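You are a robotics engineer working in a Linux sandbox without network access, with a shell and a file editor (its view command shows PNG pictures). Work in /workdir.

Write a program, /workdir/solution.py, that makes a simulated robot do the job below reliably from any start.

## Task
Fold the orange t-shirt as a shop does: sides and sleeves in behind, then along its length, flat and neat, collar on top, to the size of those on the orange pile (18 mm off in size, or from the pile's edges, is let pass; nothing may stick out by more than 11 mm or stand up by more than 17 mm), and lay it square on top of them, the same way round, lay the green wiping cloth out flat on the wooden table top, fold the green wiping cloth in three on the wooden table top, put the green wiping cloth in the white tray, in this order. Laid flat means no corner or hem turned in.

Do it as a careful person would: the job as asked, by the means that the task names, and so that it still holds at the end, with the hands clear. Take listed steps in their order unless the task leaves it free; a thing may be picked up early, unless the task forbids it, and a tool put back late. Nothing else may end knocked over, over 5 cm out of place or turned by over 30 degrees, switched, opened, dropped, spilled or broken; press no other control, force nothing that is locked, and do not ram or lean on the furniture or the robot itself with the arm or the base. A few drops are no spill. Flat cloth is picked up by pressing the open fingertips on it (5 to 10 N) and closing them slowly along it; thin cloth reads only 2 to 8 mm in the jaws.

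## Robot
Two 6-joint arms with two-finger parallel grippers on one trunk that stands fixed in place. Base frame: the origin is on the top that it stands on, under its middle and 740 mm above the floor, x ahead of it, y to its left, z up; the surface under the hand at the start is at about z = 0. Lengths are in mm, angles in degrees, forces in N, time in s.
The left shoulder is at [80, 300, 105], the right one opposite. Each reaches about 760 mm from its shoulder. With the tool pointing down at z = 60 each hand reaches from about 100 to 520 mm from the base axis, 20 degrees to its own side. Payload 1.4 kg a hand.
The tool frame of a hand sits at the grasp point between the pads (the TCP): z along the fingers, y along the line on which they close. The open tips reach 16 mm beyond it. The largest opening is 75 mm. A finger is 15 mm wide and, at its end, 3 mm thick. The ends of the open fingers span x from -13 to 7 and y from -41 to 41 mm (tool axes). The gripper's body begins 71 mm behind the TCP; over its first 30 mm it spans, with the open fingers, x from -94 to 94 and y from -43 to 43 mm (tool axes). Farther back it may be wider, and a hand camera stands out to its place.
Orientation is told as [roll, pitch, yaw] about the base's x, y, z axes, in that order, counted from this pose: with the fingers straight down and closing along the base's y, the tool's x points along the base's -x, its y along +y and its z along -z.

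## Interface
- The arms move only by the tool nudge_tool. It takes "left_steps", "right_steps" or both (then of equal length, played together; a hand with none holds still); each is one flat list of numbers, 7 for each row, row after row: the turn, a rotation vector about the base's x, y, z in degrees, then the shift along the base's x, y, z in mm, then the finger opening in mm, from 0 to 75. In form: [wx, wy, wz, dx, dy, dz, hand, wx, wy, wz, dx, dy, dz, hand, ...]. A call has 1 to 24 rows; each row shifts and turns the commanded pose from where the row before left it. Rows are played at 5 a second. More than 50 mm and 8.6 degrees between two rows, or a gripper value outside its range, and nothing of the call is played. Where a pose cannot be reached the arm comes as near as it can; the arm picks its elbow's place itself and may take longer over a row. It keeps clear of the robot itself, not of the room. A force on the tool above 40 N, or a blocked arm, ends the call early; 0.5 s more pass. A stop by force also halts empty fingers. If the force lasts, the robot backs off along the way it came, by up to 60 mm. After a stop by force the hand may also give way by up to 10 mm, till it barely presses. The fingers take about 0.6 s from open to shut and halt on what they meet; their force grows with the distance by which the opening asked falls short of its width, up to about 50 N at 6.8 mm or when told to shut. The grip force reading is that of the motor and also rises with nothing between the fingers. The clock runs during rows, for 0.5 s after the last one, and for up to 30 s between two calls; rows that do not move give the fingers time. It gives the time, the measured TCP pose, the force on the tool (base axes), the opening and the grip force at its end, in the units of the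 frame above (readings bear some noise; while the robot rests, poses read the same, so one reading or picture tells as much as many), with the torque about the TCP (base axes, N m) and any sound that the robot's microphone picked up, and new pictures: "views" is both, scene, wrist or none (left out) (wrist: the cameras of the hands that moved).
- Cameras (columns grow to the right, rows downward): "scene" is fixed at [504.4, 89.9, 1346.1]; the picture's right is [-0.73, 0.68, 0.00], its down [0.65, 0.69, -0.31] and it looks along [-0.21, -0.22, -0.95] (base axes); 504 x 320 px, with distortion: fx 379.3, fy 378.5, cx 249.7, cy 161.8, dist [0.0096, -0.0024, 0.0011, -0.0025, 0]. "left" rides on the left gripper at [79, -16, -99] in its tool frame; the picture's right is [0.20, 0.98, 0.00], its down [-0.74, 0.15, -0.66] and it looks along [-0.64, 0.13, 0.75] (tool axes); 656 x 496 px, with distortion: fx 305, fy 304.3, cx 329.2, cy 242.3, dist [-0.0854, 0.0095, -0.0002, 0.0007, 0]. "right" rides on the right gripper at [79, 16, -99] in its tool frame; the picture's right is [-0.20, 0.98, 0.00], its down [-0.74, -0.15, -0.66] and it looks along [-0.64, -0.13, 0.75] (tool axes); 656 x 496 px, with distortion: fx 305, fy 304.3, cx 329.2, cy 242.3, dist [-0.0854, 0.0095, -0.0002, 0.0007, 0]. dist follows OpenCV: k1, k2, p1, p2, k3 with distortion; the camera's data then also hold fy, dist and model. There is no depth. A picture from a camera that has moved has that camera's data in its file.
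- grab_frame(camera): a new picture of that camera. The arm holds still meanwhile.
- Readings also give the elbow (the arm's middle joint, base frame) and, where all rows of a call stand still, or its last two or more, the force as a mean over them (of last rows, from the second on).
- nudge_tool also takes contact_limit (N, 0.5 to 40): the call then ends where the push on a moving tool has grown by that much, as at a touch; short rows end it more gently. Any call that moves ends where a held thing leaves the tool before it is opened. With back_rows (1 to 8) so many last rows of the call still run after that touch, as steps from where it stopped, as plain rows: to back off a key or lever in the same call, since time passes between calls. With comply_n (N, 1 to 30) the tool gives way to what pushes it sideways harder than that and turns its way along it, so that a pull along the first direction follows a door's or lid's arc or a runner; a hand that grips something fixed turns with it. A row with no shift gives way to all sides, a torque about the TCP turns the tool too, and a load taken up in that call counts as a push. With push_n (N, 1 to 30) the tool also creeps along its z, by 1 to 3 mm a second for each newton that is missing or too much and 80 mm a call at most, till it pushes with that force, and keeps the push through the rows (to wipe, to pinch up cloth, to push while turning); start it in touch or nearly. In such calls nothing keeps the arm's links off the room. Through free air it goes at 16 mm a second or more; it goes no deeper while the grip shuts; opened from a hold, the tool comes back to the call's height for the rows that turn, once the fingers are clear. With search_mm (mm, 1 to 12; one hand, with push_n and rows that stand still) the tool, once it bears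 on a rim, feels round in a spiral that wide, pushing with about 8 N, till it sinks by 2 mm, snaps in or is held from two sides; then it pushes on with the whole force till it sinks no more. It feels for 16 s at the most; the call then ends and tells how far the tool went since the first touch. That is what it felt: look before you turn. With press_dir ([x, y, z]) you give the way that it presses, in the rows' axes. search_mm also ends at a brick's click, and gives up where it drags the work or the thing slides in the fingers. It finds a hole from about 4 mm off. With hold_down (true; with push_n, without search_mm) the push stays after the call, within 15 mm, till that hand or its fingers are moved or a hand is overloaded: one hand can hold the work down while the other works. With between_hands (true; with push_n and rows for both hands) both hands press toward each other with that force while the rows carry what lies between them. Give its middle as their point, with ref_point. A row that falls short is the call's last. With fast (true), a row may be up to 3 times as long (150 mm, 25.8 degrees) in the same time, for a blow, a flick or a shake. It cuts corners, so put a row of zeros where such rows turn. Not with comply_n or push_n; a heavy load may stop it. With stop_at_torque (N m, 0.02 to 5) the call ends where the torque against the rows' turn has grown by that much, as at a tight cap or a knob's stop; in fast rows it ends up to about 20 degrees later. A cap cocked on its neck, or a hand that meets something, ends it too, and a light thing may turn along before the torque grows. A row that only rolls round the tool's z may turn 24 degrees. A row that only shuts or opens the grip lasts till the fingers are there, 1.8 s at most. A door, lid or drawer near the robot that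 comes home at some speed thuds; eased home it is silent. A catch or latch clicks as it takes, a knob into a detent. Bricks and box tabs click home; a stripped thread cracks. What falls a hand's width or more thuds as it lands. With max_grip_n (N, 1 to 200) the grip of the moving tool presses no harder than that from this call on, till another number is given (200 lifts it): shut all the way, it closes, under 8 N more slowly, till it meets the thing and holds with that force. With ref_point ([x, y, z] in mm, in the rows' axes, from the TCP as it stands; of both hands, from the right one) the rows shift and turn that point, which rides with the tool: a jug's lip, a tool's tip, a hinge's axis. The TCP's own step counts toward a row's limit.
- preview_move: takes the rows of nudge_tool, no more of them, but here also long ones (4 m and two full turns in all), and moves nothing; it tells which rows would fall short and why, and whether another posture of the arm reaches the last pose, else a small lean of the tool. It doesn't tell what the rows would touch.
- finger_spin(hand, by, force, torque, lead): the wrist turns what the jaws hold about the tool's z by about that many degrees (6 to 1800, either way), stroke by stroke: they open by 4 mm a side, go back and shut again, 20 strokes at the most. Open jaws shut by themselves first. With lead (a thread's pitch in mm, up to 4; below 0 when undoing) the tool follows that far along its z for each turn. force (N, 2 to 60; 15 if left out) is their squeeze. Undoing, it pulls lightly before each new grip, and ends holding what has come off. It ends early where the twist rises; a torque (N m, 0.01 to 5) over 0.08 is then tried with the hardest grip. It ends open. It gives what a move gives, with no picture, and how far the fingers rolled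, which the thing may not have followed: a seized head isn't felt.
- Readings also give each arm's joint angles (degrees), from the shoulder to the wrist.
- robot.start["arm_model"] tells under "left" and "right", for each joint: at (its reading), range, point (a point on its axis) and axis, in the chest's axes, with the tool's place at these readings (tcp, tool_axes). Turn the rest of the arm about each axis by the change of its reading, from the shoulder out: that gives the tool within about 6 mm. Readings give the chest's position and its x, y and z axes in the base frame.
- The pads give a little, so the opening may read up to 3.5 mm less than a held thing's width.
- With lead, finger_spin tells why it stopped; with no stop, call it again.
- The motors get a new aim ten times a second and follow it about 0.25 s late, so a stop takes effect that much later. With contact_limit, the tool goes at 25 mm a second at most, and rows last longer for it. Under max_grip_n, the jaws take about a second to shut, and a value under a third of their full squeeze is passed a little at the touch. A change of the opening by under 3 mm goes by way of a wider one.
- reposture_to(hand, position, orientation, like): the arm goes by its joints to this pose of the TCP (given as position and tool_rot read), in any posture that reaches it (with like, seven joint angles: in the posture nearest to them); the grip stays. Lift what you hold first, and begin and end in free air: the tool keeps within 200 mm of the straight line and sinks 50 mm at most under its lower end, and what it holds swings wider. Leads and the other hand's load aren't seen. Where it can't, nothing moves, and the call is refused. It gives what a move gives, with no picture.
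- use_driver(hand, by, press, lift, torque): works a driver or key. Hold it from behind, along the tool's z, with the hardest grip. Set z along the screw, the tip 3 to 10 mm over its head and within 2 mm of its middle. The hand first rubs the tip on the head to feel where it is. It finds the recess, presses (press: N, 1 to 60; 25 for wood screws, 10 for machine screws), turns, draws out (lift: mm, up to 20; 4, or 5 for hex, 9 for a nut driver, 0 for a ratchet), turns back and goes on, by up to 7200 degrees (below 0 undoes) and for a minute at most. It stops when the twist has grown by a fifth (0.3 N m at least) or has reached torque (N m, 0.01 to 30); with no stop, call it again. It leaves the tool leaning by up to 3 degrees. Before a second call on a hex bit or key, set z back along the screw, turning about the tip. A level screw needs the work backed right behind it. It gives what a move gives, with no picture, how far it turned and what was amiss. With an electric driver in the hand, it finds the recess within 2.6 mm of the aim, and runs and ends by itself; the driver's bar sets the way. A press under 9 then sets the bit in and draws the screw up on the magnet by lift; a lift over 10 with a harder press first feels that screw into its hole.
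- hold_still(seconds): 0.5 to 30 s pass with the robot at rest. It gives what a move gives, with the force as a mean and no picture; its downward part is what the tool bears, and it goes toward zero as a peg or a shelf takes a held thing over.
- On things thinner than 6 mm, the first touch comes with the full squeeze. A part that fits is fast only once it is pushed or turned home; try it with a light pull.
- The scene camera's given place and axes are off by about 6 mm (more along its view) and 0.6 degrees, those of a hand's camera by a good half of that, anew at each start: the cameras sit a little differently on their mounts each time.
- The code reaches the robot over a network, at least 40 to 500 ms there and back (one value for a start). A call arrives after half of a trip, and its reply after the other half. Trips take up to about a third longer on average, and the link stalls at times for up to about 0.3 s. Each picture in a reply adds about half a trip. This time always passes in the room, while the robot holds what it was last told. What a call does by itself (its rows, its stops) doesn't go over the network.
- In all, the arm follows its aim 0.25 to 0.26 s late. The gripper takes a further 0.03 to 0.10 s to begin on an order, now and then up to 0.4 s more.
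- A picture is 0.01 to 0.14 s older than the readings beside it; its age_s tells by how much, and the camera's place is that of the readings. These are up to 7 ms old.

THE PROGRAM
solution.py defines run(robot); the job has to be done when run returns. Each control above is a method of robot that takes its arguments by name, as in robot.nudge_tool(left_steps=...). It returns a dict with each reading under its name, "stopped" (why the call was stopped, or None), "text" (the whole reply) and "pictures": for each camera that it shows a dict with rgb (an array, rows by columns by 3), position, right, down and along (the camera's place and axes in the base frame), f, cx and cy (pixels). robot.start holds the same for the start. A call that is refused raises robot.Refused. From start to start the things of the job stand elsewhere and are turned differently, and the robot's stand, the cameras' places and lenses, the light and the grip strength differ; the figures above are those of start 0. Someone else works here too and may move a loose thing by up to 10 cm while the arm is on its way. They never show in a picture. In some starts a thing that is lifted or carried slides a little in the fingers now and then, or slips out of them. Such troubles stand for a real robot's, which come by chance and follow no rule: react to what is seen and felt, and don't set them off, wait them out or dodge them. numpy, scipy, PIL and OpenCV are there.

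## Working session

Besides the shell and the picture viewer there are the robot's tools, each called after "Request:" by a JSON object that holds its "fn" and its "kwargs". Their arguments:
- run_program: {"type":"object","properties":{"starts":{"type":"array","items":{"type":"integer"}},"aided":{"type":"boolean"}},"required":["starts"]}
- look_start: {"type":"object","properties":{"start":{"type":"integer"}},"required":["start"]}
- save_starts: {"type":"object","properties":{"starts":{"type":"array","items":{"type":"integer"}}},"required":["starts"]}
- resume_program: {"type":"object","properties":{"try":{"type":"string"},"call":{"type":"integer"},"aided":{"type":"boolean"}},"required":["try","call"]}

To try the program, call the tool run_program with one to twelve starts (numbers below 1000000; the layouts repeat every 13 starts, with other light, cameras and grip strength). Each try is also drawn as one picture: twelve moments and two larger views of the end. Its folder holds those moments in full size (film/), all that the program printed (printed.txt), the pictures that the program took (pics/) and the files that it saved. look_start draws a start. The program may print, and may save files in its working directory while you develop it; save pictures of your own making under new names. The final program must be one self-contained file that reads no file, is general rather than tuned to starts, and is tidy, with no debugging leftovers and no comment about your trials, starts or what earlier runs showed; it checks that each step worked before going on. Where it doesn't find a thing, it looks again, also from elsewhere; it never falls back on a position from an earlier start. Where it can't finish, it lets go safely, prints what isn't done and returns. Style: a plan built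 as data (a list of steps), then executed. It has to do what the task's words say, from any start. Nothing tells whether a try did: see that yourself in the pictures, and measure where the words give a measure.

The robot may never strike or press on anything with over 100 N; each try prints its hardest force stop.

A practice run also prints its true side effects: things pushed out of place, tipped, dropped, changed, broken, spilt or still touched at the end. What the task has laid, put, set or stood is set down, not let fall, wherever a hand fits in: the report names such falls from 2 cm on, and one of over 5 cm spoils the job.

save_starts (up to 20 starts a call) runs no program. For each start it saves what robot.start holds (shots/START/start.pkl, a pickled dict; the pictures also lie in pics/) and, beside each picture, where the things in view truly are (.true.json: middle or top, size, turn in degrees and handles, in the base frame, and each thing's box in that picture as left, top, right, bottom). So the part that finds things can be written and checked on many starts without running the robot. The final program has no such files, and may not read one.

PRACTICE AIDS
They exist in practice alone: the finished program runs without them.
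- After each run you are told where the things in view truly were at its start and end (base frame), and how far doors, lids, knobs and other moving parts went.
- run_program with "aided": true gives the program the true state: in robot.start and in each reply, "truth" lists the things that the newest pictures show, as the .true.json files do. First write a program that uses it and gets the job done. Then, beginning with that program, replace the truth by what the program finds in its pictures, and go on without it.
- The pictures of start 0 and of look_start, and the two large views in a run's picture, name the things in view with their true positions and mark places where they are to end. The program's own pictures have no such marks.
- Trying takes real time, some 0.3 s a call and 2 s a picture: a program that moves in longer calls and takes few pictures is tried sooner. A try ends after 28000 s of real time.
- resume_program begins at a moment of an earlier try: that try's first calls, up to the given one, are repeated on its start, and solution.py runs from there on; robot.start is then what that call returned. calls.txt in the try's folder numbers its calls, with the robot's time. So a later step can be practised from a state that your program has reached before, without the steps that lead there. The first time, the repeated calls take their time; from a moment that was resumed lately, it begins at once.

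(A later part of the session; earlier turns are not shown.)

View /workdir/v/a.png

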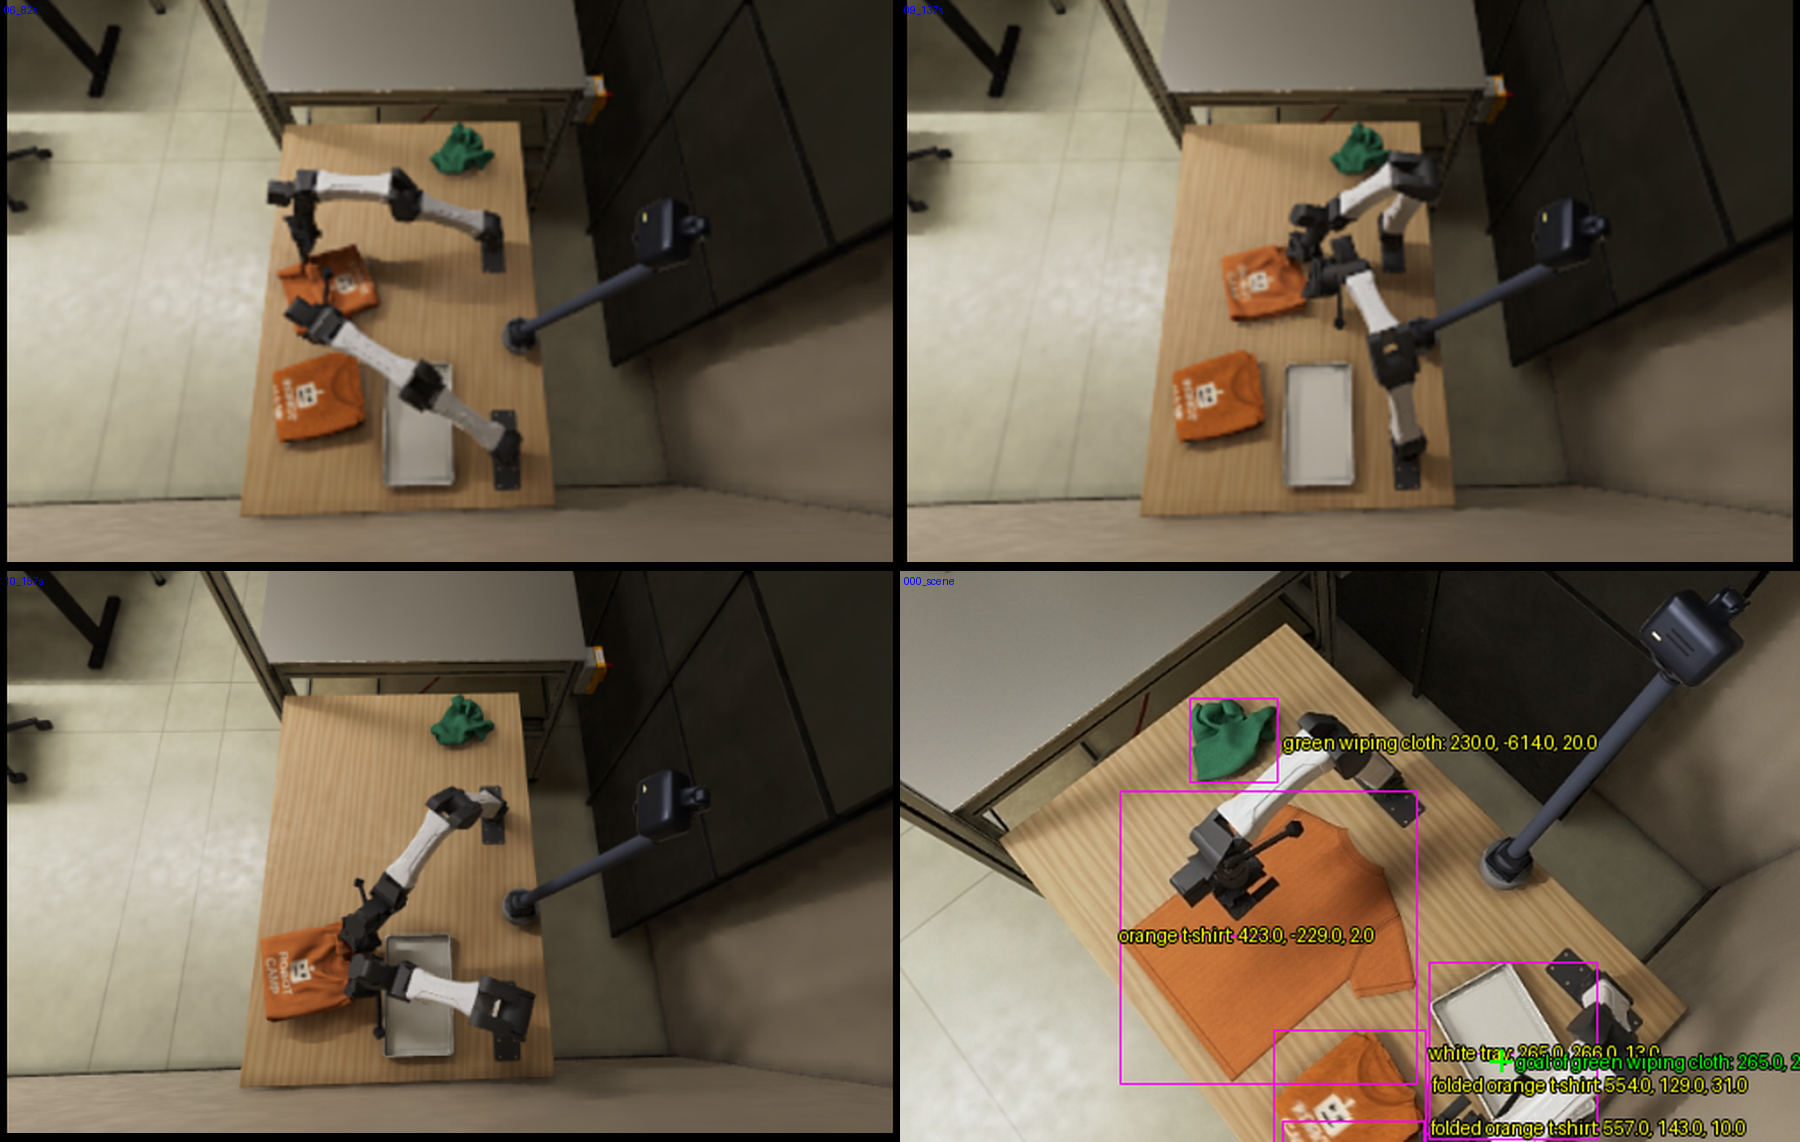

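```bash
cd /workdir; wc -l src/*.py; cat src/a_kin.py src/b_cam.py src/c_rig.py
```

```text
   164 src/a_kin.py
    61 src/b_cam.py
   222 src/c_rig.py
   274 src/d_see.py
    76 src/dev.py
    21 src/e10.py
    24 src/e11.py
    74 src/e12.py
    14 src/e13.py
    56 src/e2.py
    40 src/e3.py
    40 src/e4.py
    69 src/e5.py
    47 src/e6.py
    12 src/e7.py
    67 src/e8.py
    15 src/e9.py
   302 src/e_hand.py
   270 src/f_shirt.py
   355 src/g_green.py
    65 src/h_plan.py
    90 src/x1.py
   101 src/x2.py
  2459 total
import math
from functools import partial
from typing import Callable, NamedTuple

import cv2
import numpy as np
from scipy import ndimage, optimize, spatial
from scipy.spatial.transform import Rotation

SIDES = ("left", "right")
UP = np.array([0.0, 0.0, 1.0])


# ---------------------------------------------------------------- geometry

def unit(v):
    v = np.asarray(v, float)
    return v / max(np.linalg.norm(v), 1e-9)


def heading_of(v):
    return math.degrees(math.atan2(v[1], v[0]))


def along(heading):
    return np.array([math.cos(math.radians(heading)), math.sin(math.radians(heading))])


def wrap(angle, period=360.0):
    return (angle + period / 2) % period - period / 2


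def at_height(xy, z):
    return np.array([xy[0], xy[1], z], float)


def turn(axis, degrees):
    return Rotation.from_rotvec(unit(axis) * math.radians(degrees)).as_matrix()


def turn_between(a, b):
    """Rotation vector in degrees that takes the axes a to the axes b."""
    return Rotation.from_matrix(b @ a.T).as_rotvec(degrees=True)


FINGERS_DOWN = np.diag([-1.0, 1.0, -1.0])


def tool_axes(heading, lean=0.0, roll=0.0):
    """Fingers down, closing across `heading`; the tips lean toward it, and roll toward its left."""
    return turn(UP, heading) @ turn([1, 0, 0], roll) @ turn([0, 1, 0], -lean) @ FINGERS_DOWN


# -------------------------------------------------------------- kinematics

TIP = np.array([-3.0, 0.0, 16.0])


class Arm:
    """Closed-form model of one arm. Poses are those of the point between the fingertips."""

    JOINTS = (0, 1, 3, 4, 5, 6)
    STIFFNESS = np.array([80.0, 80.0, 80.0, 10.0, 10.0, 10.0])

    def __init__(self, side, start):
        model = start["arm_model"][side]
        points = np.array(model["point"]) + np.array(start["chest position"])
        axes = np.array(model["tool_axes"]).T
        self.mirror = np.diag([1.0, -1.0 if side == "left" else 1.0, 1.0])
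        self.base = np.array([points[0][0], points[0][1], points[1][2]])
        self.offset = np.linalg.norm(points[1][:2] - points[0][:2])
        self.upper = np.linalg.norm(points[3] - points[1])
        self.fore = np.linalg.norm(points[4] - points[3])
        fore = points[4] - points[3]
        self.crook = model["at"][1] + model["at"][3] - math.degrees(math.atan2(np.hypot(*fore[:2]), fore[2]))
        wrist = points[6] + axes[:, 2] * ((points[5] - points[6]) @ axes[:, 2])
        self.link = np.linalg.norm(wrist - points[4])
        tcp = np.array(model["tcp"]) + np.array(start["chest position"])
        self.hand = axes.T @ (tcp - wrist) * [1, 0, 1] + TIP
        self.limits = np.array([model["range"][j] for j in self.JOINTS], float)

    def frames(self, q):
        """Points on the six joint axes, the axes, the tip and the tool's axes."""
        a1, a2, a3, a4, a5, a6 = np.radians(q)
        out = np.array([math.cos(a1), math.sin(a1), 0.0])
        across = np.array([-math.sin(a1), math.cos(a1), 0.0])
        ray = lambda angle: math.sin(angle) * out + math.cos(angle) * UP
        shoulder = self.offset * out
        elbow = shoulder + self.upper * ray(a2)
        knuckle = elbow + self.fore * ray(a2 + a3 - math.radians(self.crook))
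        wrist = knuckle + self.link * ray(a2 + a3 + a4)
        z = math.sin(a5) * ray(a2 + a3 + a4) + math.cos(a5) * across
        hinge = ray(a2 + a3 + a4 + math.pi / 2)
        x = math.cos(a6) * hinge + math.sin(a6) * np.cross(z, hinge)
        m = self.mirror
        tool = np.column_stack([m @ x, np.cross(m @ z, m @ x), m @ z])
        points = np.array([0 * UP, shoulder, elbow, knuckle, wrist, wrist]) @ m + self.base
        axes = np.array([UP, across, across, across, hinge, z]) @ m * m[1, 1]
        return points, axes, points[4] + tool @ self.hand, tool

    def solve(self, tip, tool):
        """Joint angles for a pose, and the margin (degrees, or mm of stretch) that the first five joints have left."""
        m = self.mirror
        wrist = m @ (tip - tool @ self.hand - self.base)
        x, z = m @ tool[:, 0], m @ tool[:, 2]
        a1 = math.atan2(wrist[1], wrist[0])
        out = np.array([math.cos(a1), math.sin(a1), 0.0])
        across = np.array([-math.sin(a1), math.cos(a1), 0.0])
        pitch = math.atan2(z @ out, z[2]) % (2 * math.pi)
        a5 = math.acos(np.clip(z @ across, -1, 1))
        hinge = math.cos(pitch) * out - math.sin(pitch) * UP
        a6 = math.atan2(x @ np.cross(z, hinge), x @ hinge)
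        r = wrist @ out - self.link * math.sin(pitch) - self.offset
        h = wrist[2] - self.link * math.cos(pitch)
        span = math.hypot(r, h)
        bend = math.acos(np.clip((span ** 2 - self.upper ** 2 - self.fore ** 2) / (2 * self.upper * self.fore), -1, 1))
        a2 = math.atan2(r, h) - math.atan2(self.fore * math.sin(bend), self.upper + self.fore * math.cos(bend))
        a3 = bend + math.radians(self.crook)
        q = np.degrees([a1, a2, a3, pitch - a2 - a3, a5, a6])
        room = np.minimum(q - self.limits[:, 0], self.limits[:, 1] - q)
        return q, min(room[:5].min(), self.upper + self.fore - span)

    def jacobian(self, q):
        points, axes, tip, _ = self.frames(q)
        return np.vstack([np.cross(axes, tip - points).T / 1000, axes.T])

    def pushing(self, tip, tool, force):
        """The pose to command so that the soft joints, held at the given pose, push with `force`."""
        q, _ = self.solve(tip, tool)
        torque = self.jacobian(q)[:3].T @ force
        return self.frames(q + np.degrees(torque / self.STIFFNESS))[2:]

    def easy_lean(self, tip, heading, roll=0.0, least=0.0, most=90.0, margin=8.0):
        """The smallest lean from `least` on at which the pose is reached with a margin, else the best one."""
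        leans = np.arange(least, most + 0.1, 2.0)
        margins = np.array([self.solve(tip, tool_axes(heading, lean, roll))[1] for lean in leans])
        return leans[np.argmax(np.minimum(margins, margin))]

    def eased(self, tip, tool, margin=6.0):
        """The tool's axes, tilted away from the shoulder no more than the arm needs to get there."""
        hand, ray, best, most = unit(tool @ self.hand), unit(tip - self.base), tool, -math.inf
        for tilt in np.arange(0, math.degrees(math.acos(min(hand @ ray, 1))) + 1, 1.5):
            tilted = turn(np.cross(hand, ray), tilt) @ tool
            if tilt and (tip - tilted @ self.hand - self.base)[:2] @ unit(ray[:2]) < 60:
                break
            room = self.solve(tip, tilted)[1]
            if room >= margin:
                return tilted
            if room > most:
                best, most = tilted, room
        return best

    def nearest(self, tip, tool, margin=2.5):
        """The pose itself if it is within reach, else one close to it that is."""
        tool = self.eased(tip, tool, margin)
        q, room = self.solve(tip, tool)
        low, high = self.limits[:, 0] + margin, self.limits[:, 1] - margin
        if room >= margin and low[5] <= q[5] <= high[5]:
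            return tip, tool
        low[2] = self.crook + 11
        return self.frames(np.clip(q, low, high))[2:]

    def outward(self, point):
        return heading_of(np.asarray(point)[:2] - self.base[:2])


# ----------------------------------------------------------------- cameras

class Camera:
    """One picture with the place and lens of the camera that took it."""

    def __init__(self, picture):
        self.rgb = np.ascontiguousarray(np.asarray(picture["rgb"], np.uint8))
        self.position = np.array(picture["position"], float)
        axes = np.column_stack([picture["right"], picture["down"], picture["along"]])
        self.axes = Rotation.from_matrix(axes).as_matrix()
        self.focal = np.array([picture["f"], picture.get("fy", picture["f"])], float)
        self.centre = np.array([picture["cx"], picture["cy"]], float)
        self.dist = np.array(picture.get("dist", np.zeros(5)), float)

    def project(self, points):
        """Pixels of base-frame points; far outside the picture for points out of view."""
        local = (np.asarray(points, float) - self.position) @ self.axes
        depth = local[..., 2]
        x, y = (local[..., k] / np.maximum(depth, 1.0) for k in (0, 1))
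        r2 = x * x + y * y
        k1, k2, p1, p2, k3 = self.dist
        gain = 1 + r2 * (k1 + r2 * (k2 + r2 * k3))
        bent = np.stack([x * gain + 2 * p1 * x * y + p2 * (r2 + 2 * x * x),
                         y * gain + p1 * (r2 + 2 * y * y) + 2 * p2 * x * y], -1)
        return np.where(((depth > 1) & (r2 < 4))[..., None], bent * self.focal + self.centre, -1e4)

    def rays(self, pixels):
        lens = np.array([[self.focal[0], 0, self.centre[0]], [0, self.focal[1], self.centre[1]], [0, 0, 1]])
        flat = cv2.undistortPoints(np.asarray(pixels, float).reshape(-1, 1, 2), lens, self.dist).reshape(-1, 2)
        return np.column_stack([flat, np.ones(len(flat))]) @ self.axes.T

    def on_level(self, pixels, z=0.0):
        rays = self.rays(pixels)
        return (self.position + rays * ((z - self.position[2]) / rays[:, 2:]))[:, :2]


class Grid:
    """A map of a level: the picture's top is far from the robot, its left is the robot's left."""

    def __init__(self, x_range, y_range, cell):
        self.top, self.left, self.cell = x_range[1], y_range[1], cell
        self.shape = (int((x_range[1] - x_range[0]) / cell), int((y_range[1] - y_range[0]) / cell))

    def to_base(self, cols_rows):
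        cols_rows = np.asarray(cols_rows, float)
        return np.stack([self.top - cols_rows[..., 1] * self.cell, self.left - cols_rows[..., 0] * self.cell], -1)

    def to_cells(self, xy):
        xy = np.asarray(xy, float)
        return np.stack([self.left - xy[..., 1], self.top - xy[..., 0]], -1) / self.cell

    def points(self):
        return self.to_base(np.stack(np.meshgrid(np.arange(self.shape[1]), np.arange(self.shape[0])), -1))

    def draw(self, camera, image, z=0.0, interpolation=cv2.INTER_LINEAR):
        """What `image` (aligned with the camera's picture) shows on the level z."""
        xy = self.points()
        pixels = camera.project(np.dstack([xy, np.full(self.shape, float(z))])).astype(np.float32)
        return cv2.remap(image, pixels[..., 0], pixels[..., 1], interpolation)


# ------------------------------------------------------------------ motion

HULL = np.array([(x, y, z) for x in (-42, 16) for y in (-52, 0, 52) for z in (-71, -101)]
                + [(x, y, z) for x in (60, 96) for y in (-36, 0, 36) for z in (-82, -120)], float)


class Pose:
    def __init__(self, tip, tool, opening=None):
        self.tip, self.tool, self.opening = np.array(tip, float), np.array(tool, float), opening

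    @property
    def tcp(self):
        return self.tip - self.tool @ TIP

    def shifted(self, by, opening=None):
        return Pose(self.tip + by, self.tool, self.opening if opening is None else opening)

    def toward(self, other, share):
        spin = Rotation.from_rotvec(turn_between(self.tool, other.tool) * share, degrees=True).as_matrix()
        return Pose(self.tip + (other.tip - self.tip) * share, spin @ self.tool,
                    self.opening + (other.opening - self.opening) * share)


class Offsets:
    """How far the scene camera's map lies from each hand's readings, learnt from the hand cameras.

    A Gaussian process: both hands share the scene camera's error, and each adds its own.
    """

    MIDDLE = np.array([400.0, -200.0])

    def __init__(self):
        self.samples = []

    def add(self, side, xy, shift):
        self.samples.append((side, np.array(xy), np.array(shift)))

    def covariance(self, side_a, a, side_b, b):
        linear = 0.018 ** 2 * ((a - self.MIDDLE) @ (b - self.MIDDLE))
        own = 5 ** 2 + linear + 3 ** 2 * math.exp(-np.sum((a - b) ** 2) / (2 * 150 ** 2))
        return 12 ** 2 + linear + (side_a == side_b) * own

    def at(self, side, xy):
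        """The shift from reading to map there, and how unsure it is."""
        if not self.samples:
            return np.zeros(2), 18.0
        xy = np.array(xy[:2], float)
        known = np.array([[self.covariance(*a[:2], *b[:2]) for b in self.samples] for a in self.samples])
        link = np.array([self.covariance(side, xy, *a[:2]) for a in self.samples])
        weights = np.linalg.solve(known + 9 * np.eye(len(link)), link)
        doubt = max(self.covariance(side, xy, side, xy) - weights @ link, 0)
        return weights @ np.array([a[2] for a in self.samples]), math.sqrt(doubt + 25)

    def to_arm(self, side, xy):
        return np.array(xy[:2]) - self.at(side, xy)[0]


PARKED = {"left": 0.0, "right": -85.0}
PARKED_AHEAD = {"left": 0.0, "right": 35.0}
PARKED_RIGHT = {"left": -70.0, "right": -85.0}
LOOKOUTS = (("left", (400, 200)), ("right", (420, -230)), ("right", (230, -540)))


class Rig:
    """Both arms: keeps the commanded poses and turns paths into rows."""

    def __init__(self, robot):
        self.robot, self.reply = robot, dict(robot.start)
        self.arms = {side: Arm(side, robot.start) for side in SIDES}
        self.aim = {side: self.read(side) for side in SIDES}
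        self.adrift = set()
        self.offsets = Offsets()
        self.obstacles = {}
        self.scene = None

    def read(self, side):
        tool = Rotation.from_euler("xyz", self.reply[side + "_tool_rot"], degrees=True).as_matrix() @ FINGERS_DOWN
        tip = np.array(self.reply[side + "_position"]) + tool @ TIP
        return Pose(tip, tool, float(np.clip(self.reply[side + "_grip_width"], 0, 75)))

    def rows_along(self, paths, speed, grip_speed):
        """One pose a row for each hand; the hands pass their waypoints together."""
        def between(starts, goals, shift, spin, opening):
            count = max(max(np.linalg.norm(goal.tcp - starts[side].tcp) / shift, abs(goal.opening - starts[side].opening) / opening,
                            np.linalg.norm(turn_between(starts[side].tool, goal.tool)) / spin, 1) for side, goal in goals.items())
            count = math.ceil(count - 1e-6)
            return [{side: starts[side].toward(goal, (n + 1) / count) for side, goal in goals.items()} for n in range(count)]

        last = {side: self.aim[side] for side in paths}
        rows = [last]
        for k in range(max(map(len, paths.values()))):
            goals = {side: path[min(k, len(path) - 1)] for side, path in paths.items()}
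            goals = {side: Pose(goal.tip, goal.tool, last[side].opening if goal.opening is None else goal.opening)
                     for side, goal in goals.items()}
            for row in between(last, goals, min(speed / 5, 120), np.clip(speed / 25, 8, 20), grip_speed / 5):
                reached = {side: Pose(*self.arms[side].nearest(pose.tip, pose.tool), pose.opening) for side, pose in row.items()}
                rows += between(rows[-1], reached, 145, 25, 80)
            last = goals
        return {side: [row[side] for row in rows[1:]] for side in paths}

    def move(self, paths, speed=200.0, grip_speed=150.0, **options):
        """Plays the waypoints of one hand or both. Tells why it stopped early, else None."""
        rows, self.scene = self.rows_along(paths, speed, grip_speed), None
        count = len(next(iter(rows.values())))
        for first in range(0, count, 24):
            steps = {}
            for side in rows:
                poses = [self.aim[side]] + rows[side][first:first + 24]
                steps[side + "_steps"] = [[*turn_between(a.tool, b.tool), *(b.tcp - a.tcp), min(max(b.opening, 0), 75)]
                                          for a, b in zip(poses, poses[1:])]
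                self.aim[side] = poses[-1]
            table = np.vstack(list(steps.values()))
            extra = dict(options)
            if np.linalg.norm(table[:, :3], axis=1).max() > 8.5 or np.linalg.norm(table[:, 3:6], axis=1).max() > 49.5:
                extra["fast"] = True
            self.reply = self.robot.nudge_tool(**{k: [float(v) for row in t for v in row] for k, t in steps.items()}, **extra)
            short = [line for line in self.reply["text"].splitlines() if "out of reach" in line]
            if self.reply["stopped"] or short:
                for side in rows:
                    here = self.read(side)
                    self.aim[side] = Pose(here.tip, here.tool, self.aim[side].opening)
                self.adrift |= set(rows)
                return self.reply["stopped"] or short[0]
        return None

    def pose(self, side, xy, z, heading=None, opening=None, lean=0.0, roll=0.0):
        """A pose with the fingers as steep as the arm allows, but leaning by at least `lean`."""
        arm, tip = self.arms[side], at_height(xy, z)
        heading = arm.outward(tip) if heading is None else heading
        return Pose(tip, tool_axes(heading, arm.easy_lean(tip, heading, roll, lean), roll), opening)

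    def headroom(self, side, pose):
        """How far the gripper's body and camera are above the table and the obstacles, which are blocks with their heights."""
        hull = pose.tcp + HULL @ pose.tool.T
        xy, floor = hull[:, :2] + self.offsets.at(side, pose.tip)[0], np.zeros(len(hull))
        for block, top in self.obstacles.items():
            gap = (np.abs(block.frame.local(xy)) - [block.length / 2, block.width / 2]).max(axis=1)
            floor = np.maximum(floor, top - 2.5 * np.maximum(gap - 6, 0))
        return (hull[:, 2] - floor).min()

    def tilted(self, side, xy, z, tool, opening=None):
        """A pose with the given axes, tilted as far as its reach demands and raised as far as obstacles do."""
        tip = at_height(xy, z)
        pose = Pose(tip, self.arms[side].eased(tip, tool), opening)
        return pose.shifted(max(14 - self.headroom(side, pose), 0) * UP)

    def contact(self, side, xy):
        """What the tip's height reads when it touches the table; the arm sags as it stretches."""
        return 2 + 6 * (np.linalg.norm(np.asarray(xy)[:2] - self.arms[side].base[:2]) / 600) ** 2

    def droop(self, pose):
        """How a leaning hand hangs in the play of its joints, unseen by the readings: a turn in the tool's axes."""
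        pull = np.cross(pose.tool[:, 2], -UP)
        return pose.tool.T @ unit(pull) * 3.5 * math.tanh(np.linalg.norm(pull) / 0.25)

    def pressing(self, side, pose, newtons, sideways=(0, 0)):
        return Pose(*self.arms[side].pushing(pose.tip, pose.tool, at_height(sideways, -newtons)), pose.opening)

    def by_joints(self, side, start, goal, count):
        """Waypoints from one pose to another, straight in the joints, which keeps them within reach."""
        arm = self.arms[side]
        q0, q1 = arm.solve(start.tip, start.tool)[0], arm.solve(goal.tip, goal.tool)[0]
        return [Pose(*arm.frames(q0 + (q1 - q0) * (k + 1) / count)[2:], goal.opening) for k in range(count)]

    def travel(self, goals, **options):
        """Free moves from poses above the work to others."""
        count = 1
        for side, goal in goals.items():
            arm, start = self.arms[side], self.aim[side]
            swing = np.abs(arm.solve(goal.tip, goal.tool)[0] - arm.solve(start.tip, start.tool)[0]).max()
            count = max(count, math.ceil(np.linalg.norm(goal.tip - start.tip) / 80), math.ceil(swing / 16))
        paths = {side: self.by_joints(side, self.aim[side], goal, count) for side, goal in goals.items()}
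        return self.move(paths, speed=600, grip_speed=400, **options)

    def park(self, headings=PARKED):
        """Draws the arms back from the table's middle, out of the scene camera's way."""
        goals = {side: self.pose(side, self.arms[side].base[:2] + 200 * along(heading), 200) for side, heading in headings.items()}
        goals = {side: goal for side, goal in goals.items() if np.linalg.norm(goal.tip - self.aim[side].tip) > 1}
        if goals:
            self.travel(goals)
        for side in self.adrift & set(goals):
            goal = goals[side]
            joints = np.insert(self.arms[side].solve(goal.tip, goal.tool)[0], 2, 0.0)
            angles = Rotation.from_matrix(goal.tool @ FINGERS_DOWN).as_euler("xyz", degrees=True)
            self.reply = self.robot.reposture_to(hand=side, position=goal.tcp.tolist(), orientation=angles.tolist(),
                                                 like=joints.tolist())
            self.aim[side] = Pose(goal.tip, goal.tool, self.aim[side].opening)
            self.adrift.discard(side)

    def skeleton(self, side, pose):
        """Points along an arm's middle line, and on to its hand camera."""
        arm = self.arms[side]
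        joints, axes, _, _ = arm.frames(arm.solve(pose.tip, pose.tool)[0])
        motor = joints[4] - 45 * axes[4] * arm.mirror[1, 1]
        chain = [*joints[1:5], motor, joints[4], pose.tip - 70 * pose.tool[:, 2], pose.tcp + pose.tool @ [55, 0, -100]]
        return np.vstack([np.linspace(a, b, 6) for a, b in zip(chain, chain[1:])])

    def look(self, name):
        """A camera's picture; that of the scene is kept till an arm moves."""
        if name == "scene" and self.scene:
            return self.scene
        picture = Picture(self.robot.grab_frame(camera=name)["pictures"][name])
        if name in SIDES:
            picture.hide_gripper(self.read(name))
        else:
            self.scene = picture
            for side in SIDES:
                picture.hide_arm(self.skeleton(side, self.read(side)))
            report(self, picture)  #dev
        return picture

    def views(self, parking):
        """Pictures of the table: from the scene camera with the arms here and there, then from the hands held high."""
        for headings in [parking] + [other for other in (PARKED, PARKED_AHEAD, PARKED_RIGHT) if other is not parking]:
            self.park(headings)
            yield self.look("scene")
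        for side, xy in LOOKOUTS:
            self.park()
            self.travel({side: self.pose(side, xy, 300, lean=30)})
            yield self.look(side)
```

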